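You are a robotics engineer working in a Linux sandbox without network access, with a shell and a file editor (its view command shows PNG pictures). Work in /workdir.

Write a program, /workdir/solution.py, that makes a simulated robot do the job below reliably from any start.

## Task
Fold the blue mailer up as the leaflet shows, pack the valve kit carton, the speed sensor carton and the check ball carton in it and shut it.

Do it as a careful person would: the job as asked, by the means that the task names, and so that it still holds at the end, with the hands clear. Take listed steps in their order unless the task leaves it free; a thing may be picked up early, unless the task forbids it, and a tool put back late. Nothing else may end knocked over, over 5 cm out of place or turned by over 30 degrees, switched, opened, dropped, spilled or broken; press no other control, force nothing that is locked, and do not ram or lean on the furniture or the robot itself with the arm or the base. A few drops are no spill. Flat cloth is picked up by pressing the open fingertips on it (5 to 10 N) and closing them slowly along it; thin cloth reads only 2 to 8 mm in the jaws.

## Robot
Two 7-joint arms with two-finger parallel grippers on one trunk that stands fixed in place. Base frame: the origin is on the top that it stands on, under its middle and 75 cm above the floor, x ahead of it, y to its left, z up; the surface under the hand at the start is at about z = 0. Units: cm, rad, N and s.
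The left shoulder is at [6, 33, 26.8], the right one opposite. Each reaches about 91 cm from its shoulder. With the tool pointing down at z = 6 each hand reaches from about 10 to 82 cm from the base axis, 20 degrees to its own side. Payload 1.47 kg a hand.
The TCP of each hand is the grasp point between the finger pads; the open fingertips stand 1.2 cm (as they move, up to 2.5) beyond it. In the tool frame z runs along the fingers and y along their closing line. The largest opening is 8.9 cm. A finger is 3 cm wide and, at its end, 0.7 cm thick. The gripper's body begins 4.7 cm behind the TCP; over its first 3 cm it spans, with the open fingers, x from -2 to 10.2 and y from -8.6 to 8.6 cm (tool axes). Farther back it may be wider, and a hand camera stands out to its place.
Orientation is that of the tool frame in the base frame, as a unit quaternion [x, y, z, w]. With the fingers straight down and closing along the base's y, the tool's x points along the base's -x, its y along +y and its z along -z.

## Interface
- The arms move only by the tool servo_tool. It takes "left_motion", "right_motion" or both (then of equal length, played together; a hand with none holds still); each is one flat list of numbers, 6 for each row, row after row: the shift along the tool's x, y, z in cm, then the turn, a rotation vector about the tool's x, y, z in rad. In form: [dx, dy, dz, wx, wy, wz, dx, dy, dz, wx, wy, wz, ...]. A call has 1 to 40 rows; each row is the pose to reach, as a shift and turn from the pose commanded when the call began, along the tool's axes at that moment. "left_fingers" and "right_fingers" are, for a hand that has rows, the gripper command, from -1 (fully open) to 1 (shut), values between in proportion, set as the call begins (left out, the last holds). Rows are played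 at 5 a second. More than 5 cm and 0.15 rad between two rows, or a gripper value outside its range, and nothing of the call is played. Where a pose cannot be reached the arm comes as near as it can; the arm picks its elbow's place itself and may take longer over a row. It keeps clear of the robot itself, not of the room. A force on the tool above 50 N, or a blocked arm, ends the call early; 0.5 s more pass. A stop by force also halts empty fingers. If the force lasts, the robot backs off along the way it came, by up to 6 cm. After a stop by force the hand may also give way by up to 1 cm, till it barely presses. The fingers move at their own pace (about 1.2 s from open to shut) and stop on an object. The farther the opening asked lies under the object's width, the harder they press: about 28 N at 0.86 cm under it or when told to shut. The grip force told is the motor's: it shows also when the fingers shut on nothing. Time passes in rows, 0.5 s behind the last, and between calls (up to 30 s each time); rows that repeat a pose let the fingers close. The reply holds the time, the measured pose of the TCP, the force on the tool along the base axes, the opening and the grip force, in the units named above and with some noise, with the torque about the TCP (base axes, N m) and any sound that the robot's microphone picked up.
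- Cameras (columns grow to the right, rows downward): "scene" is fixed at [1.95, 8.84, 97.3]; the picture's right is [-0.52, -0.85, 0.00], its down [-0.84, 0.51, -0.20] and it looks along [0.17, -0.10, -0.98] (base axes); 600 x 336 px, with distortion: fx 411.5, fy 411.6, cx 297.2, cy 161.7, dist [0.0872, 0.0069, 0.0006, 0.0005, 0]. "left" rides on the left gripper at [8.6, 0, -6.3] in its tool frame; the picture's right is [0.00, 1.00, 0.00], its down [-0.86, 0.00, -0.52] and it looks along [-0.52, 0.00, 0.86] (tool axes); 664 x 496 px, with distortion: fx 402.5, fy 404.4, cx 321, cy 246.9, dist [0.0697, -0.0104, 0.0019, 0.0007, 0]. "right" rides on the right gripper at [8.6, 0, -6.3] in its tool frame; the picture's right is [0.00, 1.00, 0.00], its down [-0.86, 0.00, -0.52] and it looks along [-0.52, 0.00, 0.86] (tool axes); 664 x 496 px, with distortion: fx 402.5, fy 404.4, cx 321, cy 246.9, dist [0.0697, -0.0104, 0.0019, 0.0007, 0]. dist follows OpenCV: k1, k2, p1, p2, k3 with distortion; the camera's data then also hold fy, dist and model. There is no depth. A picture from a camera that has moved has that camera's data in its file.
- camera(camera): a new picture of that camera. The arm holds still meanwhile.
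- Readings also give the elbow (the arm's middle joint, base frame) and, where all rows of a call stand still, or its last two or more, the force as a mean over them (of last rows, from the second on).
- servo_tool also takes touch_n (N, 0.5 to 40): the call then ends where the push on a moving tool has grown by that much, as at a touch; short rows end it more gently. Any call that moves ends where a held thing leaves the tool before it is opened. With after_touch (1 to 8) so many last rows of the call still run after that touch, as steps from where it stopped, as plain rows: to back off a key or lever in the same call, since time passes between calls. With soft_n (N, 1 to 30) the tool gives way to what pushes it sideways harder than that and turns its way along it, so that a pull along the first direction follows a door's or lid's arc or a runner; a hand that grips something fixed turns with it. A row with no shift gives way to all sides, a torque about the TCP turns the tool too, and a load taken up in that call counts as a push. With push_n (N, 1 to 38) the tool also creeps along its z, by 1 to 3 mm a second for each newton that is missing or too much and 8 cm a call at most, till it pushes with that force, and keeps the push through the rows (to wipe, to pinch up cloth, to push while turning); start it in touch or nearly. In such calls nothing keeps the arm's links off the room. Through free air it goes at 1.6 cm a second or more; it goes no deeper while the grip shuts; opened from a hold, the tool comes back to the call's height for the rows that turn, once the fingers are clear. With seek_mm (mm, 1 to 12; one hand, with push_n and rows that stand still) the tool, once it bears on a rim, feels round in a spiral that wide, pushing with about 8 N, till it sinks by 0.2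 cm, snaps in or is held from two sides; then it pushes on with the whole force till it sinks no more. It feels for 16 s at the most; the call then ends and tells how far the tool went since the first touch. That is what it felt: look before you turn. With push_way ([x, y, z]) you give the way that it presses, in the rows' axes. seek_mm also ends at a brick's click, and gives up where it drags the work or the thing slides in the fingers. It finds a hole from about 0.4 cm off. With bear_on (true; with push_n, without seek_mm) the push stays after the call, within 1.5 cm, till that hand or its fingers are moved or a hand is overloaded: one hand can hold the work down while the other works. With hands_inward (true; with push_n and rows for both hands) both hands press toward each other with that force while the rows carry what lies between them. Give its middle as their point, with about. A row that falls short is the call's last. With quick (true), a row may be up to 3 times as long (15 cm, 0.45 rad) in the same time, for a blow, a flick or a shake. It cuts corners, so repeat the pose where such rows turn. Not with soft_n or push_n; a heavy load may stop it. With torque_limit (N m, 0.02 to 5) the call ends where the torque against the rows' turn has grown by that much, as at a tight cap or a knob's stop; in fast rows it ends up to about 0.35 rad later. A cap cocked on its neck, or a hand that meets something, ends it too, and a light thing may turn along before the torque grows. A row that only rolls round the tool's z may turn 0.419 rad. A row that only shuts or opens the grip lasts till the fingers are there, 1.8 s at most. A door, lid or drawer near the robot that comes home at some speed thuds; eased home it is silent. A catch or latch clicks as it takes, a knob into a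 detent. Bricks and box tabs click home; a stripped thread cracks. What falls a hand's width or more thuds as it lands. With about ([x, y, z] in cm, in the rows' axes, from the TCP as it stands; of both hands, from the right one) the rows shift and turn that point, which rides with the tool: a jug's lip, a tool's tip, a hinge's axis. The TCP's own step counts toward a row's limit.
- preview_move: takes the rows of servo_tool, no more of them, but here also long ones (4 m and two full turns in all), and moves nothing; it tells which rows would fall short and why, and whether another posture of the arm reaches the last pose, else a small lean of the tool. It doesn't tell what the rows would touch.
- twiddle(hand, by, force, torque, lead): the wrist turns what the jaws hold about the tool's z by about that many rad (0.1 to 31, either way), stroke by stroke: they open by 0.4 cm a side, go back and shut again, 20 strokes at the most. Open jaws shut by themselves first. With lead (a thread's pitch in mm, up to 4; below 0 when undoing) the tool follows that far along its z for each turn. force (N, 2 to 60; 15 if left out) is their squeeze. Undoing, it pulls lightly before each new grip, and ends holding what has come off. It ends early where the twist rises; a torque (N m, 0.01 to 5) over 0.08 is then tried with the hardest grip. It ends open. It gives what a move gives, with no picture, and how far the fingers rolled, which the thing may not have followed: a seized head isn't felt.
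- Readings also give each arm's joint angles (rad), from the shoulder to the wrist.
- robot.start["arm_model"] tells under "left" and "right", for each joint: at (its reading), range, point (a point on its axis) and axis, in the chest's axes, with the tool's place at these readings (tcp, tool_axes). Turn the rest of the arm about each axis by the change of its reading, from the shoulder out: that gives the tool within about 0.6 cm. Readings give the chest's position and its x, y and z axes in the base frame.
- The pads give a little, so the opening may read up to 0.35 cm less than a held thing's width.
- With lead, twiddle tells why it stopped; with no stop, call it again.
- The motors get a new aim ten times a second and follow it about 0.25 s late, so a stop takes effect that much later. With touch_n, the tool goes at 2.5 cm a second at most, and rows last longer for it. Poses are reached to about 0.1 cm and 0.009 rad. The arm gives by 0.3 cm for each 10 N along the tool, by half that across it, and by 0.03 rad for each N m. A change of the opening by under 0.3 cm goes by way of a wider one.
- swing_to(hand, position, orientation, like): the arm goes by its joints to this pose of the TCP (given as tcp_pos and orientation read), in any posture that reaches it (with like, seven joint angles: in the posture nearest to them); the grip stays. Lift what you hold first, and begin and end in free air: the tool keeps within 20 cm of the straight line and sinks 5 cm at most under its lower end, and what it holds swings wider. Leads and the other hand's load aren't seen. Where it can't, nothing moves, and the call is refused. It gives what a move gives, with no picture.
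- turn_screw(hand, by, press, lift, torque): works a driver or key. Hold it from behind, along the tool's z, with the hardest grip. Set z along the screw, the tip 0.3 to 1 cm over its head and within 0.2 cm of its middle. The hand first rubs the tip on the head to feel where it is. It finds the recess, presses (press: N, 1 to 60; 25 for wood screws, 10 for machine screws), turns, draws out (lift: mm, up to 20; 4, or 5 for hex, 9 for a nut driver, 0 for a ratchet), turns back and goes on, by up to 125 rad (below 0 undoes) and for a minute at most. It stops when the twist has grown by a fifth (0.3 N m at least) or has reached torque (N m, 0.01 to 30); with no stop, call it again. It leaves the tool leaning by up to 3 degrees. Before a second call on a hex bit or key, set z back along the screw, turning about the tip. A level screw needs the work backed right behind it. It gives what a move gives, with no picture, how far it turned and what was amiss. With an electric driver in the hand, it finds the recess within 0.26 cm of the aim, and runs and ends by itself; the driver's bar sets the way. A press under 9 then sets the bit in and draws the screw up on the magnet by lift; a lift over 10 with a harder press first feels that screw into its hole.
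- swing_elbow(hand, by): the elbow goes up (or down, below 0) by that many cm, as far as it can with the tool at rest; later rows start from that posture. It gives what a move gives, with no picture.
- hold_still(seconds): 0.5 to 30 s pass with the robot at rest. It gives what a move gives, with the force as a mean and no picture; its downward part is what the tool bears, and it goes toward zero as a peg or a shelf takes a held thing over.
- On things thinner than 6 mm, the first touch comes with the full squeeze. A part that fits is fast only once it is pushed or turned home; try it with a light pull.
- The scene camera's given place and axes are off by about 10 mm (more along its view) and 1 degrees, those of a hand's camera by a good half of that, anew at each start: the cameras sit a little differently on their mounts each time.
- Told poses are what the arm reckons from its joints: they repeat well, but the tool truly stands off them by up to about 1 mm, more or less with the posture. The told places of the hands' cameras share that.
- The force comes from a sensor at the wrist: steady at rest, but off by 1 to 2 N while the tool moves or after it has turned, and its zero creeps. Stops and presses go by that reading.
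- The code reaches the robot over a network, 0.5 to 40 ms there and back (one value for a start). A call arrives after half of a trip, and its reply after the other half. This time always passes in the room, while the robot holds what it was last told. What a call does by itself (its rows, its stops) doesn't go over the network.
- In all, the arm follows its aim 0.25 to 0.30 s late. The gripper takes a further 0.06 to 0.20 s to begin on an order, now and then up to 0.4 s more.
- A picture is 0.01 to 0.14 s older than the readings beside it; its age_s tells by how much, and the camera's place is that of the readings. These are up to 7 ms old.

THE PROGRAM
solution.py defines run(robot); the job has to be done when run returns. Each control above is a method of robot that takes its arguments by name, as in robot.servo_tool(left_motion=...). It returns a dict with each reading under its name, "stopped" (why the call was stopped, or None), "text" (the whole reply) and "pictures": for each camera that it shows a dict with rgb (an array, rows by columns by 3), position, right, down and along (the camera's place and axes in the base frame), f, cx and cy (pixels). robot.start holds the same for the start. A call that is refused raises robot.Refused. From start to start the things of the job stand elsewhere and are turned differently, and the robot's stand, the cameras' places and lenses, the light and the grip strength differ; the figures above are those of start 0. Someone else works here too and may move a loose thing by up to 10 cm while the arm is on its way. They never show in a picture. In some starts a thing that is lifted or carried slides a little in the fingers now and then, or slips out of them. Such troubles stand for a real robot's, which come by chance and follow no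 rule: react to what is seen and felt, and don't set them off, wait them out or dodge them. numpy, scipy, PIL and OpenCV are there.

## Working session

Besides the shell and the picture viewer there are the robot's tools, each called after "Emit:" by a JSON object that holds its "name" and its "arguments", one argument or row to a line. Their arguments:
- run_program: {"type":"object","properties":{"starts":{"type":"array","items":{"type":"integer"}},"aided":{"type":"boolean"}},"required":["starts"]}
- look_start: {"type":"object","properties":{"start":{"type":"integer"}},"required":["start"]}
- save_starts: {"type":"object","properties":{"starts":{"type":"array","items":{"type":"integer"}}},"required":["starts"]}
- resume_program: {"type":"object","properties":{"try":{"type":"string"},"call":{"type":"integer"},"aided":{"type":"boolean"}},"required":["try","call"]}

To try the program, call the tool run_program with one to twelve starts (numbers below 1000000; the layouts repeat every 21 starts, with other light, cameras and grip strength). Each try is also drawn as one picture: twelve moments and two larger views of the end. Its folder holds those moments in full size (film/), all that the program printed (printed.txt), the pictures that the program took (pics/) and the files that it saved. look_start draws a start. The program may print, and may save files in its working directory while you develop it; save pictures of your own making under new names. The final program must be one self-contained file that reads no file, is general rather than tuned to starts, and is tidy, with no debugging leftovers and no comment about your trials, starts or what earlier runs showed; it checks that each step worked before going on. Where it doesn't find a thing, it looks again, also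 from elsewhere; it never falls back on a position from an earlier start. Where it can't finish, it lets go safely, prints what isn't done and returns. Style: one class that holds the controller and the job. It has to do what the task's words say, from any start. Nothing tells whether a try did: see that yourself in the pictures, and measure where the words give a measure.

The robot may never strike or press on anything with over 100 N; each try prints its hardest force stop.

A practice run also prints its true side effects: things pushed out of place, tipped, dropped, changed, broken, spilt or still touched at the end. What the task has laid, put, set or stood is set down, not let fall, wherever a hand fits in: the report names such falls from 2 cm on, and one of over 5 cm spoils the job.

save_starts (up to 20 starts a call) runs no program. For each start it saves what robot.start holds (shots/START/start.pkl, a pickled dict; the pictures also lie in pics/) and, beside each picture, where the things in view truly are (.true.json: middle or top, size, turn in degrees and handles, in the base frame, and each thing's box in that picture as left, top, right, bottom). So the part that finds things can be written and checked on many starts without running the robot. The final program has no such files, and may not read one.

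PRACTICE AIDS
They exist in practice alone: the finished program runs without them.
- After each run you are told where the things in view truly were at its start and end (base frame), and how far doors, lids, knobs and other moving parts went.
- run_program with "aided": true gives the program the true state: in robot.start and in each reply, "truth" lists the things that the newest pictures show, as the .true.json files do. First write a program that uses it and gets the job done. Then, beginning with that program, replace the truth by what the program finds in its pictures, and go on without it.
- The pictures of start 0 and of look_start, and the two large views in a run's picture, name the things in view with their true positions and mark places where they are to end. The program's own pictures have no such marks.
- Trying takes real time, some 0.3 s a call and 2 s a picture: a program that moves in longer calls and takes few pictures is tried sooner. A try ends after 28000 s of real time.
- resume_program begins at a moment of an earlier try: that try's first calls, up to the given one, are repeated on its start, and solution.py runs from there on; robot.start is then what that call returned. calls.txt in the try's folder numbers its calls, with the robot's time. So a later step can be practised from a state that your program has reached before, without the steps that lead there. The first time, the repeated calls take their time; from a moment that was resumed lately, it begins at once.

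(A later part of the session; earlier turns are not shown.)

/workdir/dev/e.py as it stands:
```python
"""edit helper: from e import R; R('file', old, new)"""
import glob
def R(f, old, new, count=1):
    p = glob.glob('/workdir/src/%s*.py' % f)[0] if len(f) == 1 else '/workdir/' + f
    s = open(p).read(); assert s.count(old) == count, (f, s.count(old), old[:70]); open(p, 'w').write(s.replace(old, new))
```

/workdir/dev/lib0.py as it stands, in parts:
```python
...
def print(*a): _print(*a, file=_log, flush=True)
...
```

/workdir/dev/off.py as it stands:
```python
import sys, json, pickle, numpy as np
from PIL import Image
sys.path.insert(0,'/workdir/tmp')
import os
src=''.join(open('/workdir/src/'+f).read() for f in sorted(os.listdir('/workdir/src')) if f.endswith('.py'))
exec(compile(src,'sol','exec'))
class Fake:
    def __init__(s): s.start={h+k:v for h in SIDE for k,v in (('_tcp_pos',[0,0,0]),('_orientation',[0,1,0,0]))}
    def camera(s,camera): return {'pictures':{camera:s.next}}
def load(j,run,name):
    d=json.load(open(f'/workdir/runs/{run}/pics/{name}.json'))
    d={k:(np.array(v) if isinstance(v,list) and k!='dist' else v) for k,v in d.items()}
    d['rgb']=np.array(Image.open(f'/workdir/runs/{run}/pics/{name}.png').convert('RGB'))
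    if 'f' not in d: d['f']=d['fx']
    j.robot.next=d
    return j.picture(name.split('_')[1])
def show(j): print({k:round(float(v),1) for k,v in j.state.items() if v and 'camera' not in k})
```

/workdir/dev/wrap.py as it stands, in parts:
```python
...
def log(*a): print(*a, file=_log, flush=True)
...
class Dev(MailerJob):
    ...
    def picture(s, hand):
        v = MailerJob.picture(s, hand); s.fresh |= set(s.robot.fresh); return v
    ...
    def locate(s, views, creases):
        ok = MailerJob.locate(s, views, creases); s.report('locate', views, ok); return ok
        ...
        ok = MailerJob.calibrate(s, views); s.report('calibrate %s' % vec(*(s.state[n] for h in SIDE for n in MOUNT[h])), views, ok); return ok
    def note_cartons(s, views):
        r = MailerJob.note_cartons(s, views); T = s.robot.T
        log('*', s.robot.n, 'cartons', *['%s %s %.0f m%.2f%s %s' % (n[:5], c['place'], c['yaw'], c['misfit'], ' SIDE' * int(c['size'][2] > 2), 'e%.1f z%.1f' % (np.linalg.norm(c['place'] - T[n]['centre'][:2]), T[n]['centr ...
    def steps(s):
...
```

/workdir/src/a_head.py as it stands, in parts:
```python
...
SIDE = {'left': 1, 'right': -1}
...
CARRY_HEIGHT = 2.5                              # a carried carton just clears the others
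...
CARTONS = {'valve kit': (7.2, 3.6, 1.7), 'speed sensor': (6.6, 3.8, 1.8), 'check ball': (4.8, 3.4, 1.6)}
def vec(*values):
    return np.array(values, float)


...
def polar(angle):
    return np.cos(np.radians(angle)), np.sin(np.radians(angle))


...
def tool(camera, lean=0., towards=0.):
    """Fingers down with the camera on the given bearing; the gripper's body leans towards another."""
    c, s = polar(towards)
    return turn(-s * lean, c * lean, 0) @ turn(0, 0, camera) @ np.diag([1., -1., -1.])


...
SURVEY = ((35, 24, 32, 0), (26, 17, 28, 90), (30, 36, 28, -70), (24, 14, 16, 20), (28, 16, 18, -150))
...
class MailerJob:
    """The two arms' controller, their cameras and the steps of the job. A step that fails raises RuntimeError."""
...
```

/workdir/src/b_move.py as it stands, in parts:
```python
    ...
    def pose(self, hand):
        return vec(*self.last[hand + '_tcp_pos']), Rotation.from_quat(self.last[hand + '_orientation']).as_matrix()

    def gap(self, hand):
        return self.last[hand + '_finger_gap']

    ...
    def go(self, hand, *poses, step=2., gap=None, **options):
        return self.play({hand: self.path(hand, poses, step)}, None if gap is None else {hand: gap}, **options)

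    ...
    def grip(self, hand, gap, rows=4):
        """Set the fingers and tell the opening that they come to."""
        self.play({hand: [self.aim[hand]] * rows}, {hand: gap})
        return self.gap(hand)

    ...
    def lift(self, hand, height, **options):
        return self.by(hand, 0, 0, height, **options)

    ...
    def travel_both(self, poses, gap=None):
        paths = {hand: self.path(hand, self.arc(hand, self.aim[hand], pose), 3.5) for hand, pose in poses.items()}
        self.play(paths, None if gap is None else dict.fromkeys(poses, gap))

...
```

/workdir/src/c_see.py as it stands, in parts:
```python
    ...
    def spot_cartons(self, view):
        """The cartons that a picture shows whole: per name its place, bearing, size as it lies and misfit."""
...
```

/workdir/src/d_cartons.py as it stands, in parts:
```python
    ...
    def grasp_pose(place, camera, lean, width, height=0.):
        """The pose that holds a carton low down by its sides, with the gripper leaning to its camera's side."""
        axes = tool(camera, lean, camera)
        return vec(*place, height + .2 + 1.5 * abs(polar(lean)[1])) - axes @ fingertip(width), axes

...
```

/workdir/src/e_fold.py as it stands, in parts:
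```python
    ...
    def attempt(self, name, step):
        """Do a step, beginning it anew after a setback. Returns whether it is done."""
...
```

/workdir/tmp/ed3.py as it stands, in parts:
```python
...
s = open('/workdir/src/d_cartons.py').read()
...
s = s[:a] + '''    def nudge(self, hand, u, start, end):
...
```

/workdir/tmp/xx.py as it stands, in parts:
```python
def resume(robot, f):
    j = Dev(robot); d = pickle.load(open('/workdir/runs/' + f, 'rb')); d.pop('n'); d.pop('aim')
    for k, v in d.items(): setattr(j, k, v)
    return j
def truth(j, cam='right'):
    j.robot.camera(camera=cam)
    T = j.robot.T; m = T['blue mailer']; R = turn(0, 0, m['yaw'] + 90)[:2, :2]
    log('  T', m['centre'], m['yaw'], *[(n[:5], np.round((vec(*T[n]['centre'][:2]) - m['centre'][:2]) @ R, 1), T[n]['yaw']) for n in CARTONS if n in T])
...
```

```bash
cd /workdir && cat > tmp/ed47.py <<'EOF'
from e import R
R('a', "CARRY_HEIGHT = 2.5                              # a carried carton just clears the others\n"
       "OVER_WALL = 9.3                                 # it clears the tray's wall even if it has slid in the fingers\n",
       "CARRY_HEIGHT = 3.6                              # a carried carton clears the others even if it has slid a little\n"
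       "OVER_WALL = 9.3                                 # the same for the tray's wall\n")
R('a', "        self.packed = []\n", "        self.misfit = .16                       # how far a carton's outline may be off its known shape\n        self.packed = []\n")
R('c', """        found = {}
        for mask in (reds, yellows, pales, reds | yellows | pales, yellows | pales | (green > .3)):
""", """        labels = cv2.morphologyEx((reds | yellows).astype(np.uint8), cv2.MORPH_CLOSE, np.ones((21, 21), np.uint8)) > 0
        found = {}
        for mask in (reds, yellows, pales, pales & ~labels, reds | yellows | pales, yellows | pales | (green > .3)):
""")
R('c', "{'misfit': .16})", "{'misfit': self.misfit})")
R('d', """        \"\"\"Look for a carton that is not where it was: first above the hands, then all over the table.\"\"\"
        for hand in sorted(SIDE, key=lambda hand: self.aim[hand][0][2]):
            point, axes = self.aim[hand]
            self.go(hand, (vec(*point[:2], max(point[2], 28)), axes), step=3)
            if name in self.note_cartons([self.picture(hand)]):
                return
        for x, y, z, camera in SURVEY:
            self.travel_both({hand: (vec(x, y * s, max(z, 28)), tool(camera * s)) for hand, s in SIDE.items()})
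            if name in self.note_cartons([self.picture(hand) for hand in SIDE]):
                return
        raise RuntimeError(f'the {name} carton is not to be found')
""", """        \"\"\"Look for a carton that is not where it was: first from above the hands, then all over the table.\"\"\"
        views = []
        for hand in sorted(SIDE, key=lambda hand: self.aim[hand][0][2]):
            point, axes = self.aim[hand]
            self.go(hand, (vec(*point[:2], max(point[2], 28)), axes), step=3)
            views.append(self.picture(hand))
            if name in self.note_cartons(views[-1:]):
                return
        for x, y, z, camera in SURVEY:
            self.travel_both({hand: (vec(x, y * s, max(z, 28)), tool(camera * s)) for hand, s in SIDE.items()})
            views += [self.picture(hand) for hand in SIDE]
            if name in self.note_cartons(views[-2:]):
                return
        self.misfit = .45       # it may lie aslant on something
        if name not in self.note_cartons(views):
            raise RuntimeError(f'the {name} carton is not to be found')
""")
R('d', """        if not self.go(hand, self.grasp_pose(carton['place'], camera, lean, width, .05), step=.5, touch_n=5):
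            self.grip(hand, width - .6, 5)
            if abs(self.gap(hand) - width) < .4:
                return hand, camera, lean, width
""", """        if self.go(hand, self.grasp_pose(carton['place'], camera, lean, width, .05), step=.5, touch_n=5):
            self.lift(hand, .5)
        if abs(self.grip(hand, width - .6, 5) - width) < .4:
            return hand, camera, lean, width
""")
R('d', "for z in (CARRY_HEIGHT, 1))", "for z in (CARRY_HEIGHT, 2))")
R('e', """        self.locate([self.picture(hand) for hand in SIDE], {'front': (70, 92), 'back': (70, 92)})
        if min(self.state['front'], self.state['back']) < 79:
            self.state['right outer'] = 35.
            raise RuntimeError('front and back wall did not both come upright')
""", """        self.locate([self.picture(hand) for hand in SIDE], {'front': (70, 92)})
        if self.state['front'] < 80:
            self.state['right outer'] = 35.
            raise RuntimeError('the front wall did not come upright')
""")
EOF
PYTHONPATH=dev python3 tmp/ed47.py; cat > tmp/o1.py <<'EOF'
exec(open('/workdir/dev/off.py').read())
j=MailerJob(Fake()); j.state=pickle.load(open('/workdir/runs/095_start113/step11.pkl','rb'))['state']
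j.cartons=pickle.load(open('/workdir/runs/095_start113/step11.pkl','rb'))['cartons']; j.misfit=.45
for n in '355_right 357_right 359_right 361_right 363_left 366_left 367_right 369_left 370_right 372_left 373_right 375_left 376_right 378_left 379_right'.split():
    print(n, [(k[:5],np.round(r['place'],1), round(r['yaw']), r['size'][2], round(r['misfit'],2)) for k,r in j.spot_cartons(load(j,'095_start113',n)).items()])
EOF
python3 tmp/o1.py | sed 's/np.float64//g; s/array//g'
```

```text
355_right []
357_right [('check', ([ 31.4, -29.6]), 104, (1.6), (0.37)), ('speed', ([ 34.8, -32.9]), 91, (1.8), (0.35))]
359_right [('check', ([ 31.4, -29.7]), 100, (1.6), (0.33)), ('valve', ([25.3,  5.4]), 9, (1.7), (0.26)), ('speed', ([ 34.8, -32.7]), 91, (1.8), (0.3))]
361_right [('check', ([ 31.5, -29.7]), 109, (1.6), (0.34)), ('speed', ([ 34.8, -33. ]), 91, (1.8), (0.26))]
363_left []
366_left []
367_right [('speed', ([ 34.5, -33.8]), 94, (1.8), (0.04))]
369_left [('valve', ([25.6,  5.5]), 2, (3.6), (0.28))]
370_right []
372_left []
373_right [('speed', ([ 34.8, -33.7]), 89, (1.8), (0.17))]
375_left [('valve', ([25.5,  5. ]), 181, (1.7), (0.14))]
376_right []
378_left []
379_right [('check', ([ 31.7, -29.7]), 121, (1.6), (0.19))]
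```

```bash
cd /workdir && cat > tmp/ed48.py <<'EOF'
from e import R
R('a', "        self.misfit = .16                       # how far a carton's outline may be off its known shape\n", "")
R('a', "GRASPS = 15 ", "LEVEL, ASLANT = .16, .45                        # how far off its shape a carton may look, lying level or aslant\nGRASPS = 15 ")
R('c', "{'misfit': self.misfit})", "{'misfit': ASLANT})")
R('c', """    def note_cartons(self, views):
""", """    def note_cartons(self, views, misfit=LEVEL):
""")
R('c', """                if name not in best or carton['misfit'] < best[name]['misfit']:
""", """                if carton['misfit'] < best.get(name, {'misfit': misfit})['misfit']:
""")
R('d', """        self.misfit = .45       # it may lie aslant on something
        if name not in self.note_cartons(views):
""", """        if name not in self.note_cartons(views, ASLANT):
""")
R('d', """            self.go(hand, (point + vec(*polar(camera), 1) * 4, axes))
            if name not in self.note_cartons([self.picture(hand)]):
""", """            self.go(hand, (point + vec(*polar(camera), 1) * 4, axes))
            if name not in self.note_cartons([self.picture(hand)], ASLANT):
""")
R('e', """                if found and self.note_cartons(views) == set(CARTONS):
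                    return
""", """                if found and self.note_cartons(views, LEVEL if len(views) < 12 else ASLANT) == set(CARTONS):
                    return
""")
EOF
PYTHONPATH=dev python3 tmp/ed48.py; sed -i 's/def note_cartons(s, views):/def note_cartons(s, views, *a):/; s/MailerJob.note_cartons(s, views);/MailerJob.note_cartons(s, views, *a);/' dev/wrap.py
grep -n "" runs/095_start113/calls.txt | sed -n '353,358p'; cat > dev/x.py <<'EOF'
def run(robot):
    j = resume(robot, '095_start113/step11.pkl'); j.peek=()
    j.cartons['speed sensor'].update(place=vec(34.5,-33.5), yaw=90)
    log('start', j.pose('right')[0], j.pose('left')[0], j.cartons, j.packed)
    j.first, j.stop = 11, 13
    for n, f in j.steps(): log('RESULT', j.attempt(n, f))
    truth(j)
EOF
dev/xb
```

```text
353:353 775.9 s camera
354:354 777.4 s servo_tool
355:355 777.4 s camera
356:356 778.3 s servo_tool
357:357 778.3 s camera
358:358 782.4 s servo_tool
```

Emit:
{"name": "resume_program", "arguments": {
  "try": "095_start113",
  "call": 354,
  "aided": true
}}

```text
start 113: the program ran to its end; ended at 868 s after 54 calls; force stops 0; side effects: none; picture: runs/096_start113/film.png
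truly, at the start (base frame, cm): blue mailer middle [5.9, -16.9, 0.2], turned -78.0 degrees; valve kit carton middle [25.3, 8.0, 0.9], turned 21.0 degrees; blue mailer inside top [6.3, -16.9, 0.3], turned -78.0 degrees; speed sensor carton middle [18.5, -43.2, 0.9], turned 104.0 degrees; check ball carton middle [28.2, -38.7, 0.8], turned -108.0 degrees; leaflet middle [49.6, -12.9, 13.3], turned -96.0 degrees; blue mailer tuck flap middle [30.3, -11.9, 0.2], turned to 0.0 degrees (shut 90.0, open 0.0); blue mailer left lid wing middle [20.4, -3.2, 0.2], turned to 0.0 degrees (shut 90.0, open 0.0); blue mailer lid middle [22.5, -13.5, 0.2], turned to 0.0 degrees (shut 90.0, open 0.0); blue mailer left back ear middle [11.8, -4.1, 0.2], turned to -0.0 degrees (shut 90.0, open 0.0); blue mailer back wall middle [14.3, -15.2, 0.2], turned to -0.0 degrees (shut 90.0, open 0.0)
truly, at the end (base frame, cm): blue mailer middle [25.1, 0.0, 0.2], turned -90.0 degrees; valve kit carton middle [25.5, 5.1, 1.2], turned -180.0 degrees; blue mailer inside top [25.5, 0.0, 0.3], turned -90.0 degrees; speed sensor carton middle [25.8, -4.7, 1.2], turned -180.0 degrees; check ball carton middle [25.5, 0.1, 1.1], turned 0.0 degrees; blue mailer right lid wing middle [30.5, -10.5, 11.7], turned to 8.0 degrees (shut 90.0, open 0.0); blue mailer right wall top middle [25.1, -9.0, 6.5], turned to 83.9 degrees (shut 90.0, open 0.0); blue mailer right outer wall middle [25.1, -9.4, 3.3], turned to 89.5 degrees (shut 90.0, open 0.0); blue mailer right back ear middle [28.4, -9.0, 3.4], turned to 89.4 degrees (shut 90.0, open 0.0); blue mailer right inner wall middle [25.1, -8.6, 3.4], turned to 95.4 degrees (shut 90.0, open 0.0); blue mailer right front ear middle [21.9, -9.0, 3.3], turned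 to 89.4 degrees (shut 90.0, open 0.0); blue mailer tuck flap middle [30.2, 0.0, 19.7], turned to 1.6 degrees (shut 90.0, open 0.0); blue mailer lid middle [30.8, 0.0, 11.7], turned to 8.5 degrees (shut 90.0, open 0.0); blue mailer left lid wing middle [30.7, 10.5, 11.7], turned to -0.9 degrees (shut 90.0, open 0.0); leaflet middle [49.7, -12.8, 13.3], turned -95.0 degrees; blue mailer back wall middle [30.8, 0.0, 3.3], turned to 84.7 degrees (shut 90.0, open 0.0)
truly, parts that move: blue mailer tuck flap turns from 90 (shut) to 0 (open) degrees: 0 at the start, 0 to 89.1 on the way, 1.6 at the end; blue mailer left lid wing turns from 90 (shut) to 0 (open) degrees: 0 at the start, -1.1 to 0.1 on the way, -0.9 at the end; blue mailer lid turns from 90 (shut) to 0 (open) degrees: 0 at the start, 0 to 23.6 on the way, 8.5 at the end; blue mailer left back ear turns from 90 (shut) to 0 (open) degrees: -0 at the start, -36.4 to 146.2 on the way, 89.4 at the end; blue mailer back wall turns from 90 (shut) to 0 (open) degrees: -0 at the start, -0 to 149.8 on the way, 84.7 at the end; blue mailer left outer wall turns from 90 (shut) to 0 (open) degrees: 0 at the start, 0 to 90.4 on the way, 89.6 at the end; blue mailer front wall turns from 90 (shut) to 0 (open) degrees: -0 at the start, -0 to 153 on the way, 86.6 at the end; blue mailer right front ear turns from 90 (shut) to 0 (open) degrees: 0 at the start, -45.7 to 153.7 on the way, 89.4 at the end
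```

```bash
cd /workdir; dev/c 096 113 11 140 | head -30
```

```text
===== 11 pack the speed sensor carton call 0 t 777.4 21:35:42
 1 travel r [9.23 -33.67 11.78] F [0 0 0] g 6.37 
* 2 cartons
 3 pick r [9.29 -29.56 15.85] F [0 0 0] g 6.37 
* 4 cartons check [31.63 -29.66] 116 m0.29 e0.3 z0.8
 5 find_carton r [9.22 -29.55 26.01] F [0 0 0] g 6.37 
* 6 cartons speed [34.78 -33.88] 90 m0.09 e0.3 z1.9
 7 travel r [9.59 -34.23 12.29] F [0 1 0] g 6.37 
* 8 cartons
 9 pick r [9.54 -38.28 16.31] F [0 0 0] g 6.37 
* 10 cartons check [31.33 -29.7] 98 m0.33 e0.6 z0.8 speed [34.74 -32.45] 91 m0.39 e1.2 z1.9
 11 pick r [9.57 -32.81 4.46] F [-1 0 1] g 6.37 
 12 pick r [9.54 -32.87 2.11] F [0 0 0] g 6.37 STOP7 TOUCH
 13 lift r [9.51 -32.91 2.57] F [0 0 -1] g 6.37 
 14 grip r [9.51 -32.71 2.23] F [0 0 0] g 3.92 
 15 transport r [1.75 -38.07 3.02] F [0 -1 0] g 3.92 
 16 lift r [1.72 -38.04 2.19] F [0 0 -1] g 3.92 STOP5 TOUCH
 17 grip r [1.74 -38.06 2.22] F [0 1 -1] g 4.38 
 18 lift r [1.77 -38.04 4.76] F [0 1 0] g 4.38 
 19 lift r [1.77 -38.07 13.75] F [0 0 -1] g 4.38 
* 20 cartons check [31.91 -29.9] 120 m0.03 e0.1 z0.8
 21 travel r [1.79 -38.23 11.81] F [0 0 0] g 6.37 
* 22 cartons check [31.89 -29.89] 120 m0.03 e0.1 z0.8 speed [27.44 -38.68] 120 m0.02 e0.1 z0.9
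 23 pick r [2.27 -38.82 4.02] F [0 1 0] g 6.37 
 24 pick r [2.34 -38.9 0.9] F [0 0 0] g 6.37 
 25 grip r [2.29 -38.84 0.51] F [0 0 0] g 3.81 
 26 transport r [1.19 -19.67 2.93] F [0 0 0] g 3.81 
 27 transport r [0.49 -2.45 4.5] F [0 0 0] g 3.81 
 28 lift r [0.5 -2.46 0.81] F [0 0 0] g 3.81 STOP15 TOUCH
 29 grip r [0.49 -2.46 0.87] F [-1 0 0] g 4.41 
```

```bash
cd /workdir && rm -rf tmp/ticket/* && mkdir -p tmp/ticket && cat > dev/inj2.py <<'EOF'
import os
def ticket():
    for k in range(100):
        try: os.mkdir('/workdir/tmp/ticket/%d' % k); return k
        except FileExistsError: pass
PLAN = [{1: 20, 6: 7, 13: 8}, {2: 6, 7: 10, 13: 14}, {2: 12, 8: 4, 13: 20}, {4: 4, 8: 9, 13: 25}, {4: 6, 8: 14, 14: 3}, {5: 2, 8: 18, 14: 6},
        {5: 3, 9: 4, 14: 9}, {6: 9, 9: 9, 10: 14}, {7: 5, 9: 11, 11: 3}, {12: 8, 13: 29}, {1: 27, 8: 23}, {6: 3, 9: 16}]
class Inj(Dev):
    peek = ()
    left = None; index = -1
    def attempt(s, name, step):
        s.index += 1; s.left = s.plan.get(s.index)
        return Dev.attempt(s, name, step)
    def play(s, *a, **k):
        r = Dev.play(s, *a, **k)
        if s.left is not None:
            s.left -= 1; f = _sys._getframe(1); names = []
            while f: names.append(f.f_code.co_name); f = f.f_back
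            if s.left <= 0 and 'transport' not in names and 'pinch' not in names and names.count('play') < 2:
                s.left = None; log('INJECT in', [n for n in names[:5] if n not in ('go', 'by', 'play')]); raise RuntimeError('INJECT')
        return r
    def trace(s, hand, points, *a, **k):
        points = list(points)
        if s.k == 9 and not s.missed and points[0] == (.05, 9, 9):
            s.missed = True; points = [(.8, 9, 9), (.8, 9, 1.9)]; log('INJECT ear miss')
        return Dev.trace(s, hand, points, *a, **k)
def run(robot):
    j = Inj(robot); j.k = ticket() % 12; j.plan = PLAN[j.k]; j.missed = False; log('TICKET', j.k, j.plan)
    j.run(); log('end', j.last['t'], _time.strftime('%T'))
EOF
dev/b dev dev/inj2.py
```

```text
(no output)
```

Emit:
{"name": "run_program", "arguments": {
  "starts": [123,124,125,126,127,128,129,130,131,132,133,134],
  "aided": true
}}

```text
start 123: the program ran to its end; ended at 958 s after 432 calls; force stops 0; side effects: none; picture: runs/097_start123/film.png
truly, at the start (base frame, cm): blue mailer middle [13.3, 14.3, 0.2], turned -108.0 degrees; valve kit carton middle [33.1, 47.9, 0.9], turned -45.0 degrees; blue mailer inside top [13.7, 14.2, 0.3], turned -108.0 degrees; speed sensor carton middle [26.8, -11.4, 0.9], turned 97.0 degrees; check ball carton middle [10.4, -14.6, 0.8], turned -129.0 degrees; leaflet middle [51.3, 18.5, 13.3], turned -92.0 degrees; blue mailer tuck flap middle [37.1, 6.7, 0.2], turned to 0.0 degrees (shut 90.0, open 0.0); blue mailer lid middle [29.4, 9.2, 0.2], turned to 0.0 degrees (shut 90.0, open 0.0); blue mailer right lid wing middle [26.2, -0.9, 0.2], turned to 0.0 degrees (shut 90.0, open 0.0); blue mailer left lid wing middle [32.7, 19.2, 0.2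], turned to 0.0 degrees (shut 90.0, open 0.0); blue mailer back wall middle [21.5, 11.7, 0.2], turned to -0.0 degrees (shut 90.0, open 0.0); blue mailer right back ear middle [17.8, 0.9, 0.2], turned to -0.0 degrees (shut 90.0, open 0.0); blue mailer left back ear middle [24.8, 22.6, 0.2], turned to -0.0 degrees (shut 90.0, open 0.0); blue mailer left inner wall middle [19.2, 32.8, 0.2], turned to -0.0 degrees (shut 90.0, open 0.0); blue mailer left wall top middle [18.2, 29.6, 0.2], turned to -0.0 degrees (shut 90.0, open 0.0); blue mailer left outer wall middle [17.1, 26.2, 0.2], turned to 0.0 degrees (shut 90.0, open 0.0)
truly, at the end (base frame, cm): blue mailer left wall top middle [24.7, 9.4, 6.5], turned to 81.3 degrees (shut 90.0, open 0.0); blue mailer left lid wing middle [24.8, 8.4, 3.9], turned to 94.7 degrees (shut 90.0, open 0.0); blue mailer lid middle [24.6, 0.4, 6.2], turned to 91.3 degrees (shut 90.0, open 0.0); blue mailer left inner wall middle [24.7, 9.0, 3.5], turned to 98.0 degrees (shut 90.0, open 0.0); blue mailer left outer wall middle [24.7, 9.7, 3.3], turned to 89.6 degrees (shut 90.0, open 0.0); blue mailer right wall top middle [24.4, -8.7, 6.5], turned to 81.1 degrees (shut 90.0, open 0.0); blue mailer front wall middle [19.1, 0.5, 3.3], turned to 89.1 degrees (shut 90.0, open 0.0); blue mailer tuck flap middle [19.4, 0.5, 3.2], turned to 88.3 degrees (shut 90.0, open 0.0); blue mailer right outer wall middle [24.4, -9.0, 3.3], turned to 89.6 degrees (shut 90.0, open 0.0); blue mailer right lid wing middle [24.5, -7.6, 3.9], turned to 97.1 degrees (shut 90.0, open 0.0); blue mailer back wall middle [29.9, 0.3, 3.3], turned to 91.2 degrees (shut 90.0, open 0.0); blue mailer right inner wall middle [24.4, -8.3, 3.5], turned to 98.1 degrees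 (shut 90.0, open 0.0); blue mailer right front ear middle [21.3, -8.6, 3.2], turned to 89.5 degrees (shut 90.0, open 0.0); leaflet middle [51.3, 18.5, 13.3], turned -92.0 degrees
truly, parts that move: blue mailer tuck flap turns from 90 (shut) to 0 (open) degrees: 0 at the start, 0 to 114.7 on the way, 88.3 at the end; blue mailer lid turns from 90 (shut) to 0 (open) degrees: 0 at the start, -0.9 to 91.3 on the way, 91.3 at the end; blue mailer right lid wing turns from 90 (shut) to 0 (open) degrees: 0 at the start, 0 to 172 on the way, 97.1 at the end; blue mailer left lid wing turns from 90 (shut) to 0 (open) degrees: 0 at the start, 0 to 172 on the way, 94.7 at the end; blue mailer back wall turns from 90 (shut) to 0 (open) degrees: -0 at the start, -0 to 148.8 on the way, 91.2 at the end; blue mailer right back ear turns from 90 (shut) to 0 (open) degrees: -0 at the start, -31.4 to 146.1 on the way, 89.5 at the end; blue mailer left back ear turns from 90 (shut) to 0 (open) degrees: -0 at the start, -31.4 to 147.9 on the way, 89.5 at the end; blue mailer left inner wall turns from 90 (shut) to 0 (open) degrees: -0 at the start, -0 to 109.3 on the way, 98 at the end
Setback in the step "fold the right ears": INJECT
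Setback in the step "fold the left side wall": INJECT
Setback in the step "pack the speed sensor carton": INJECT

start 124: the program ran to its end; ended at 944 s after 434 calls; force stops 0; side effects: none; picture: runs/097_start124/film.png
truly, at the start (base frame, cm): blue mailer middle [6.1, 17.2, 0.2], turned -89.0 degrees; valve kit carton middle [27.5, 46.5, 0.9], turned -143.0 degrees; blue mailer inside top [6.5, 17.2, 0.3], turned -89.0 degrees; speed sensor carton middle [34.2, -10.1, 0.9], turned -81.0 degrees; check ball carton middle [16.0, -4.0, 0.8], turned 106.0 degrees; leaflet middle [51.0, 22.2, 13.3], turned -85.0 degrees; blue mailer left lid wing middle [22.8, 28.1, 0.2], turned to 0.0 degrees (shut 90.0, open 0.0); blue mailer tuck flap middle [31.0, 17.8, 0.2], turned to 0.0 degrees (shut 90.0, open 0.0); blue mailer right lid wing middle [23.3, 7.1, 0.2], turned to 0.0 degrees (shut 90.0, open 0.0); blue mailer left back ear middle [14.2, 28.8, 0.2], turned to -0.0 degrees (shut 90.0, open 0.0); blue mailer lid middle [23.0, 17.6, 0.2], turned to 0.0 degrees (shut 90.0, open 0.0); blue mailer right back ear middle [14.7, 6.0, 0.2], turned to -0.0 degrees (shut 90.0, open 0.0)
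truly, at the end (base frame, cm): blue mailer middle [24.8, 0.3, 0.2], turned -91.0 degrees; blue mailer left wall top middle [24.9, 9.3, 6.5], turned to 80.9 degrees (shut 90.0, open 0.0); blue mailer left lid wing middle [25.0, 8.3, 3.9], turned to 94.5 degrees (shut 90.0, open 0.0); blue mailer lid middle [24.8, 0.3, 6.2], turned to 91.3 degrees (shut 90.0, open 0.0); blue mailer left inner wall middle [24.9, 8.9, 3.5], turned to 98.4 degrees (shut 90.0, open 0.0); blue mailer left outer wall middle [24.9, 9.7, 3.3], turned to 89.6 degrees (shut 90.0, open 0.0); blue mailer right wall top middle [24.6, -8.7, 6.5], turned to 84.0 degrees (shut 90.0, open 0.0); blue mailer front wall middle [19.3, 0.4, 3.3], turned to 89.1 degrees (shut 90.0, open 0.0); blue mailer tuck flap middle [19.6, 0.4, 3.2], turned to 88.3 degrees (shut 90.0, open 0.0); blue mailer right outer wall middle [24.6, -9.0, 3.3], turned to 89.6 degrees (shut 90.0, open 0.0); blue mailer right lid wing middle [24.7, -7.6, 3.9], turned to 96.7 degrees (shut 90.0, open 0.0); blue mailer right inner wall middle [24.6, -8.3, 3.4], turned to 95.3 degrees (shut 90.0, open 0.0); blue mailer back wall middle [30.1, 0.2, 3.3], turned to 91.2 degrees (shut 90.0, open 0.0); blue mailer right front ear middle [21.5, -8.6, 3.2], turned to 89.5 degrees (shut 90.0, open 0.0); leaflet middle [51.0, 22.2, 13.3], turned -85.0 degrees
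truly, parts that move: blue mailer left lid wing turns from 90 (shut) to 0 (open) degrees: 0 at the start, 0 to 172 on the way, 94.5 at the end; blue mailer tuck flap turns from 90 (shut) to 0 (open) degrees: 0 at the start, 0 to 113.9 on the way, 88.3 at the end; blue mailer right lid wing turns from 90 (shut) to 0 (open) degrees: 0 at the start, 0 to 172 on the way, 96.7 at the end; blue mailer left back ear turns from 90 (shut) to 0 (open) degrees: -0 at the start, -28.9 to 147.5 on the way, 89.5 at the end; blue mailer lid turns from 90 (shut) to 0 (open) degrees: 0 at the start, -0.6 to 91.3 on the way, 91.3 at the end; blue mailer right back ear turns from 90 (shut) to 0 (open) degrees: -0 at the start, -28.9 to 148.2 on the way, 89.5 at the end; blue mailer left outer wall turns from 90 (shut) to 0 (open) degrees: 0 at the start, 0 to 90.4 on the way, 89.6 at the end; blue mailer back wall turns from 90 (shut) to 0 (open) degrees: -0 at the start, -0 to 148.3 on the way, 91.2 at the end
Setback in the step "lift the flap": INJECT
Setback in the step "fold the right side wall": INJECT
Setback in the step "fold the wings and the flap": INJECT

start 125: the program ran to its end; ended at 947 s after 443 calls; force stops 0; side effects: none; picture: runs/097_start125/film.png
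truly, at the start (base frame, cm): blue mailer middle [8.0, 16.7, 0.2], turned -98.0 degrees; valve kit carton middle [24.2, 47.5, 0.9], turned -54.0 degrees; speed sensor carton middle [34.9, -1.3, 0.9], turned 91.0 degrees; check ball carton middle [31.2, -11.4, 0.8], turned 122.0 degrees; leaflet middle [50.6, 16.9, 13.3], turned -83.0 degrees; blue mailer tuck flap middle [32.7, 13.4, 0.2], turned to 0.0 degrees (shut 90.0, open 0.0); blue mailer right lid wing middle [23.4, 4.0, 0.2], turned to 0.0 degrees (shut 90.0, open 0.0); blue mailer lid middle [24.8, 14.4, 0.2], turned to 0.0 degrees (shut 90.0, open 0.0); blue mailer left lid wing middle [26.2, 24.9, 0.2], turned to 0.0 degrees (shut 90.0, open 0.0); blue mailer right back ear middle [14.8, 4.3, 0.2], turned to -0.0 degrees (shut 90.0, open 0.0)
truly, at the end (base frame, cm): blue mailer middle [24.9, 0.4, 0.2], turned -91.0 degrees; blue mailer left wall top middle [25.0, 9.5, 6.5], turned to 81.1 degrees (shut 90.0, open 0.0); blue mailer left lid wing middle [25.1, 8.4, 3.9], turned to 94.7 degrees (shut 90.0, open 0.0); blue mailer lid middle [24.9, 0.4, 6.2], turned to 91.3 degrees (shut 90.0, open 0.0); blue mailer left inner wall middle [25.0, 9.1, 3.5], turned to 98.1 degrees (shut 90.0, open 0.0); blue mailer left outer wall middle [25.0, 9.8, 3.3], turned to 89.6 degrees (shut 90.0, open 0.0); blue mailer right wall top middle [24.8, -8.6, 6.5], turned to 82.1 degrees (shut 90.0, open 0.0); blue mailer front wall middle [19.4, 0.5, 3.3], turned to 89.1 degrees (shut 90.0, open 0.0); blue mailer tuck flap middle [19.7, 0.5, 3.2], turned to 88.3 degrees (shut 90.0, open 0.0); blue mailer right outer wall middle [24.8, -8.9, 3.3], turned to 89.6 degrees (shut 90.0, open 0.0); blue mailer right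 lid wing middle [24.9, -7.5, 3.9], turned to 96.1 degrees (shut 90.0, open 0.0); blue mailer right inner wall middle [24.8, -8.2, 3.5], turned to 97.2 degrees (shut 90.0, open 0.0); blue mailer back wall middle [30.2, 0.4, 3.3], turned to 91.2 degrees (shut 90.0, open 0.0); blue mailer right front ear middle [21.7, -8.5, 3.2], turned to 89.5 degrees (shut 90.0, open 0.0); leaflet middle [50.6, 16.9, 13.3], turned -83.0 degrees
truly, parts that move: blue mailer tuck flap turns from 90 (shut) to 0 (open) degrees: 0 at the start, 0 to 114.6 on the way, 88.3 at the end; blue mailer right lid wing turns from 90 (shut) to 0 (open) degrees: 0 at the start, 0 to 172 on the way, 96.1 at the end; blue mailer lid turns from 90 (shut) to 0 (open) degrees: 0 at the start, -0.7 to 91.3 on the way, 91.3 at the end; blue mailer left lid wing turns from 90 (shut) to 0 (open) degrees: 0 at the start, 0 to 172 on the way, 94.7 at the end; blue mailer right back ear turns from 90 (shut) to 0 (open) degrees: -0 at the start, -29.1 to 145.6 on the way, 89.5 at the end; blue mailer left inner wall turns from 90 (shut) to 0 (open) degrees: -0 at the start, -0 to 109.9 on the way, 98.1 at the end; blue mailer left back ear turns from 90 (shut) to 0 (open) degrees: -0 at the start, -29.1 to 147.3 on the way, 89.5 at the end; blue mailer back wall turns from 90 (shut) to 0 (open) degrees: -0 at the start, -0 to 148.2 on the way, 91.2 at the end
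Setback in the step "lay the blank out": INJECT
Setback in the step "fold the left ears": INJECT
Setback in the step "fold the wings and the flap": INJECT

start 126: the program ran to its end; ended at 428 s after 183 calls; force stops 0; side effects: none; picture: runs/097_start126/film.png
truly, at the start (base frame, cm): blue mailer middle [13.0, -0.9, 0.2], turned -92.0 degrees; valve kit carton middle [23.6, 23.8, 0.9], turned -110.0 degrees; blue mailer inside top [13.4, -0.9, 0.3], turned -92.0 degrees; speed sensor carton middle [32.5, -20.9, 0.9], turned 63.0 degrees; check ball carton middle [23.1, -22.9, 0.8], turned 168.0 degrees; leaflet middle [51.6, 3.6, 13.3], turned -95.0 degrees; blue mailer tuck flap middle [38.0, -1.7, 0.2], turned to 0.0 degrees (shut 90.0, open 0.0); blue mailer left lid wing middle [30.3, 9.1, 0.2], turned to 0.0 degrees (shut 90.0, open 0.0); blue mailer lid middle [29.9, -1.4, 0.2], turned to 0.0 degrees (shut 90.0, open 0.0); blue mailer right lid wing middle [29.6, -11.9, 0.2], turned to 0.0 degrees (shut 90.0, open 0.0); blue mailer right back ear middle [21.0, -12.5, 0.2], turned to -0.0 degrees (shut 90.0, open 0.0); blue mailer left back ear middle [21.8, 10.2, 0.2], turned to -0.0 degrees (shut 90.0, open 0.0); blue mailer back wall middle [21.6, -1.2, 0.2], turned to -0.0 degrees (shut 90.0, open 0.0); blue mailer right inner wall middle [12.4, -20.3, 0.2], turned to -0.0 degrees (shut 90.0, open 0.0); blue mailer right wall top middle [12.5, -16.9, 0.2], turned to -0.0 degrees (shut 90.0, open 0.0); blue mailer right outer wall middle [12.6, -13.4, 0.2], turned to 0.0 degrees (shut 90.0, open 0.0)
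truly, at the end (base frame, cm): blue mailer middle [17.3, 1.2, 0.2], turned -96.0 degrees; valve kit carton middle [32.9, 33.6, 0.9], turned -90.0 degrees; blue mailer inside top [17.7, 1.2, 0.3], turned -96.0 degrees; speed sensor carton middle [33.2, -33.4, 0.9], turned 30.0 degrees; check ball carton middle [27.1, -37.9, 0.8], turned -150.0 degrees; blue mailer right lid wing middle [22.5, -9.9, 11.7], turned to 0.4 degrees (shut 90.0, open 0.0); blue mailer left lid wing middle [24.7, 11.0, 11.7], turned to 0.1 degrees (shut 90.0, open 0.0); blue mailer tuck flap middle [24.0, 0.5, 19.7], turned to 4.4 degrees (shut 90.0, open 0.0); blue mailer lid middle [23.6, 0.6, 11.7], turned to 0.6 degrees (shut 90.0, open 0.0); blue mailer right back ear middle [22.3, -10.7, 3.1], turned to -12.6 degrees (shut 90.0, open 0.0); blue mailer left front ear middle [12.2, 13.2, 3.1], turned to -13.3 degrees (shut 90.0, open 0.0); blue mailer left back ear middle [24.6, 11.8, 3.1], turned to -12.6 degrees (shut 90.0, open 0.0); blue mailer left wall top middle [19.0, 17.1, 0.2], turned to 0.0 degrees (shut 90.0, open 0.0); blue mailer left outer wall middle [18.6, 13.7, 0.2], turned to 0.0 degrees (shut 90.0, open 0.0); blue mailer left inner wall middle [19.3, 20.5, 0.2], turned to -0.0 degrees (shut 90.0, open 0.0); blue mailer right inner wall middle [15.3, -18.1, 0.2], turned to 0.4 degrees (shut 90.0, open 0.0)
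truly, parts that move: blue mailer tuck flap turns from 90 (shut) to 0 (open) degrees: 0 at the start, 0 to 89 on the way, 4.4 at the end; blue mailer left lid wing turns from 90 (shut) to 0 (open) degrees: 0 at the start, 0 to 0.1 on the way, 0.1 at the end; blue mailer lid turns from 90 (shut) to 0 (open) degrees: 0 at the start, -0.1 to 4.1 on the way, 0.6 at the end; blue mailer right lid wing turns from 90 (shut) to 0 (open) degrees: 0 at the start, 0 to 0.4 on the way, 0.4 at the end; blue mailer right back ear turns from 90 (shut) to 0 (open) degrees: -0 at the start, -31.5 to 0.2 on the way, -12.6 at the end; blue mailer left back ear turns from 90 (shut) to 0 (open) degrees: -0 at the start, -31.5 to 0.1 on the way, -12.6 at the end; blue mailer back wall turns from 90 (shut) to 0 (open) degrees: -0 at the start, -0 to 148.9 on the way, 85.2 at the end; blue mailer right inner wall turns from 90 (shut) to 0 (open) degrees: -0 at the start, -0 to 0.5 on the way, 0.4 at the end
Setback in the step "fold the back wall": INJECT
Setback in the step "fold the back wall": the mailer is not to be found
Setback in the step "fold the back wall": the mailer is not to be found
Not done: fold the back wall, fold the left ears, fold the right ears, fold the right side wall, fold the left side wall, pack the valve kit carton, pack the speed sensor carton, pack the check ball carton, fold the wings and the flap, shut the lid.

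start 127: the program ran to its end; ended at 1137 s after 516 calls; force stops 0; side effects: none; picture: runs/097_start127/film.png
truly, at the start (base frame, cm): blue mailer middle [12.8, 11.1, 0.2], turned -93.0 degrees; valve kit carton middle [35.3, 51.9, 0.9], turned -10.0 degrees; blue mailer inside top [13.2, 11.1, 0.3], turned -93.0 degrees; speed sensor carton middle [9.3, -19.6, 0.9], turned -83.0 degrees; leaflet middle [51.4, 17.5, 13.3], turned -92.0 degrees; blue mailer tuck flap middle [37.7, 9.6, 0.2], turned to 0.0 degrees (shut 90.0, open 0.0); blue mailer right lid wing middle [29.1, -0.4, 0.2], turned to 0.0 degrees (shut 90.0, open 0.0); blue mailer lid middle [29.7, 10.1, 0.2], turned to 0.0 degrees (shut 90.0, open 0.0); blue mailer left lid wing middle [30.3, 20.6, 0.2], turned to 0.0 degrees (shut 90.0, open 0.0); blue mailer right back ear middle [20.5, -0.8, 0.2], turned to -0.0 degrees (shut 90.0, open 0.0); blue mailer left back ear middle [21.8, 21.9, 0.2], turned to -0.0 degrees (shut 90.0, open 0.0); blue mailer left inner wall middle [13.9, 30.5, 0.2], turned to -0.0 degrees (shut 90.0, open 0.0); blue mailer back wall middle [21.3, 10.6, 0.2], turned to -0.0 degrees (shut 90.0, open 0.0); blue mailer left wall top middle [13.7, 27.0, 0.2], turned to -0.0 degrees (shut 90.0, open 0.0)
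truly, at the end (base frame, cm): blue mailer left wall top middle [24.8, 9.6, 6.5], turned to 80.8 degrees (shut 90.0, open 0.0); blue mailer left lid wing middle [24.9, 8.6, 3.9], turned to 95.7 degrees (shut 90.0, open 0.0); blue mailer lid middle [24.6, 0.6, 6.2], turned to 91.3 degrees (shut 90.0, open 0.0); blue mailer left inner wall middle [24.8, 9.3, 3.5], turned to 98.4 degrees (shut 90.0, open 0.0); blue mailer left front ear middle [21.7, 9.7, 3.2], turned to 89.5 degrees (shut 90.0, open 0.0); blue mailer left outer wall middle [24.8, 10.0, 3.3], turned to 89.6 degrees (shut 90.0, open 0.0); blue mailer right wall top middle [24.4, -8.4, 6.5], turned to 82.4 degrees (shut 90.0, open 0.0); blue mailer front wall middle [19.1, 0.8, 3.3], turned to 89.1 degrees (shut 90.0, open 0.0); blue mailer tuck flap middle [19.4, 0.8, 3.2], turned to 88.3 degrees (shut 90.0, open 0.0); blue mailer right outer wall middle [24.3, -8.7, 3.3], turned to 89.6 degrees (shut 90.0, open 0.0); blue mailer right lid wing middle [24.5, -7.4, 3.9], turned to 95.0 degrees (shut 90.0, open 0.0); blue mailer right inner wall middle [24.4, -8.0, 3.4], turned to 96.9 degrees (shut 90.0, open 0.0); blue mailer back wall middle [29.9, 0.5, 3.3], turned to 91.2 degrees (shut 90.0, open 0.0); blue mailer right front ear middle [21.3, -8.3, 3.2], turned to 89.5 degrees (shut 90.0, open 0.0); leaflet middle [51.4, 17.5, 13.3], turned -92.0 degrees
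truly, parts that move: blue mailer tuck flap turns from 90 (shut) to 0 (open) degrees: 0 at the start, -0.1 to 115.2 on the way, 88.3 at the end; blue mailer right lid wing turns from 90 (shut) to 0 (open) degrees: 0 at the start, 0 to 172 on the way, 95 at the end; blue mailer lid turns from 90 (shut) to 0 (open) degrees: 0 at the start, -0.7 to 91.3 on the way, 91.3 at the end; blue mailer left lid wing turns from 90 (shut) to 0 (open) degrees: 0 at the start, 0 to 172 on the way, 95.7 at the end; blue mailer right back ear turns from 90 (shut) to 0 (open) degrees: -0 at the start, -27.8 to 146.6 on the way, 89.5 at the end; blue mailer left back ear turns from 90 (shut) to 0 (open) degrees: -0 at the start, -27.8 to 146.7 on the way, 89.5 at the end; blue mailer left inner wall turns from 90 (shut) to 0 (open) degrees: -0 at the start, -0 to 110.2 on the way, 98.4 at the end; blue mailer back wall turns from 90 (shut) to 0 (open) degrees: -0 at the start, -0.1 to 147.5 on the way, 91.2 at the end
Setback in the step "fold the left ears": INJECT
Setback in the step "fold the left side wall": INJECT
Setback in the step "pack the valve kit carton": INJECT

start 128: the program ran to its end; ended at 681 s after 306 calls; force stops 0; side effects: none; picture: runs/097_start128/film.png
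truly, at the start (base frame, cm): blue mailer middle [11.5, 16.4, 0.2], turned -101.0 degrees; valve kit carton middle [28.3, 40.2, 0.9], turned 177.0 degrees; blue mailer inside top [11.9, 16.3, 0.3], turned -101.0 degrees; speed sensor carton middle [31.8, -6.4, 0.9], turned -177.0 degrees; check ball carton middle [7.5, -21.1, 0.8], turned 20.0 degrees; leaflet middle [50.9, 8.9, 13.3], turned -86.0 degrees; blue mailer tuck flap middle [36.0, 11.5, 0.2], turned to 0.0 degrees (shut 90.0, open 0.0); blue mailer right lid wing middle [26.1, 2.7, 0.2], turned to 0.0 degrees (shut 90.0, open 0.0); blue mailer lid middle [28.2, 13.1, 0.2], turned to 0.0 degrees (shut 90.0, open 0.0); blue mailer left lid wing middle [30.2, 23.4, 0.2], turned to 0.0 degrees (shut 90.0, open 0.0); blue mailer left back ear middle [22.0, 25.9, 0.2], turned to -0.0 degrees (shut 90.0, open 0.0); blue mailer left inner wall middle [15.3, 35.4, 0.2], turned to -0.0 degrees (shut 90.0, open 0.0); blue mailer right back ear middle [17.6, 3.6, 0.2], turned to -0.0 degrees (shut 90.0, open 0.0); blue mailer back wall middle [19.9, 14.7, 0.2], turned to -0.0 degrees (shut 90.0, open 0.0); blue mailer left wall top middle [14.6, 32.0, 0.2], turned to -0.0 degrees (shut 90.0, open 0.0); blue mailer left outer wall middle [14.0, 28.6, 0.2], turned to 0.0 degrees (shut 90.0, open 0.0)
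truly, at the end (base frame, cm): blue mailer middle [28.9, 5.1, 0.2], turned -90.0 degrees; valve kit carton middle [28.3, 40.2, 0.9], turned 177.0 degrees; blue mailer inside top [29.3, 5.1, 0.3], turned -90.0 degrees; speed sensor carton middle [33.2, -33.5, 0.9], turned -150.0 degrees; check ball carton middle [26.5, -38.3, 0.8], turned 30.0 degrees; blue mailer tuck flap middle [39.8, 5.1, 18.9], turned to 4.2 degrees (shut 90.0, open 0.0); blue mailer left lid wing middle [37.7, 15.6, 11.2], turned to 0.2 degrees (shut 90.0, open 0.0); blue mailer right inner wall middle [28.8, -8.9, 8.5], turned to 1.1 degrees (shut 90.0, open 0.0); blue mailer lid middle [37.7, 5.1, 11.2], turned to 0.3 degrees (shut 90.0, open 0.0); blue mailer left front ear middle [25.5, 14.5, 3.4], turned to 79.1 degrees (shut 90.0, open 0.0); blue mailer right lid wing middle [37.7, -5.4, 11.2], turned to 0.1 degrees (shut 90.0, open 0.0); blue mailer front wall middle [23.2, 5.1, 3.3], turned to 84.2 degrees (shut 90.0, open 0.0); blue mailer right wall top middle [28.8, -8.6, 5.1], turned to 37.8 degrees (shut 90.0, open 0.0); blue mailer left back ear middle [33.0, 14.7, 3.7], turned to 76.0 degrees (shut 90.0, open 0.0); blue mailer back wall middle [35.2, 5.1, 3.2], turned to 72.7 degrees (shut 90.0, open 0.0); blue mailer right front ear middle [25.5, -4.3, 3.4], turned to 80.5 degrees (shut 90.0, open 0.0)
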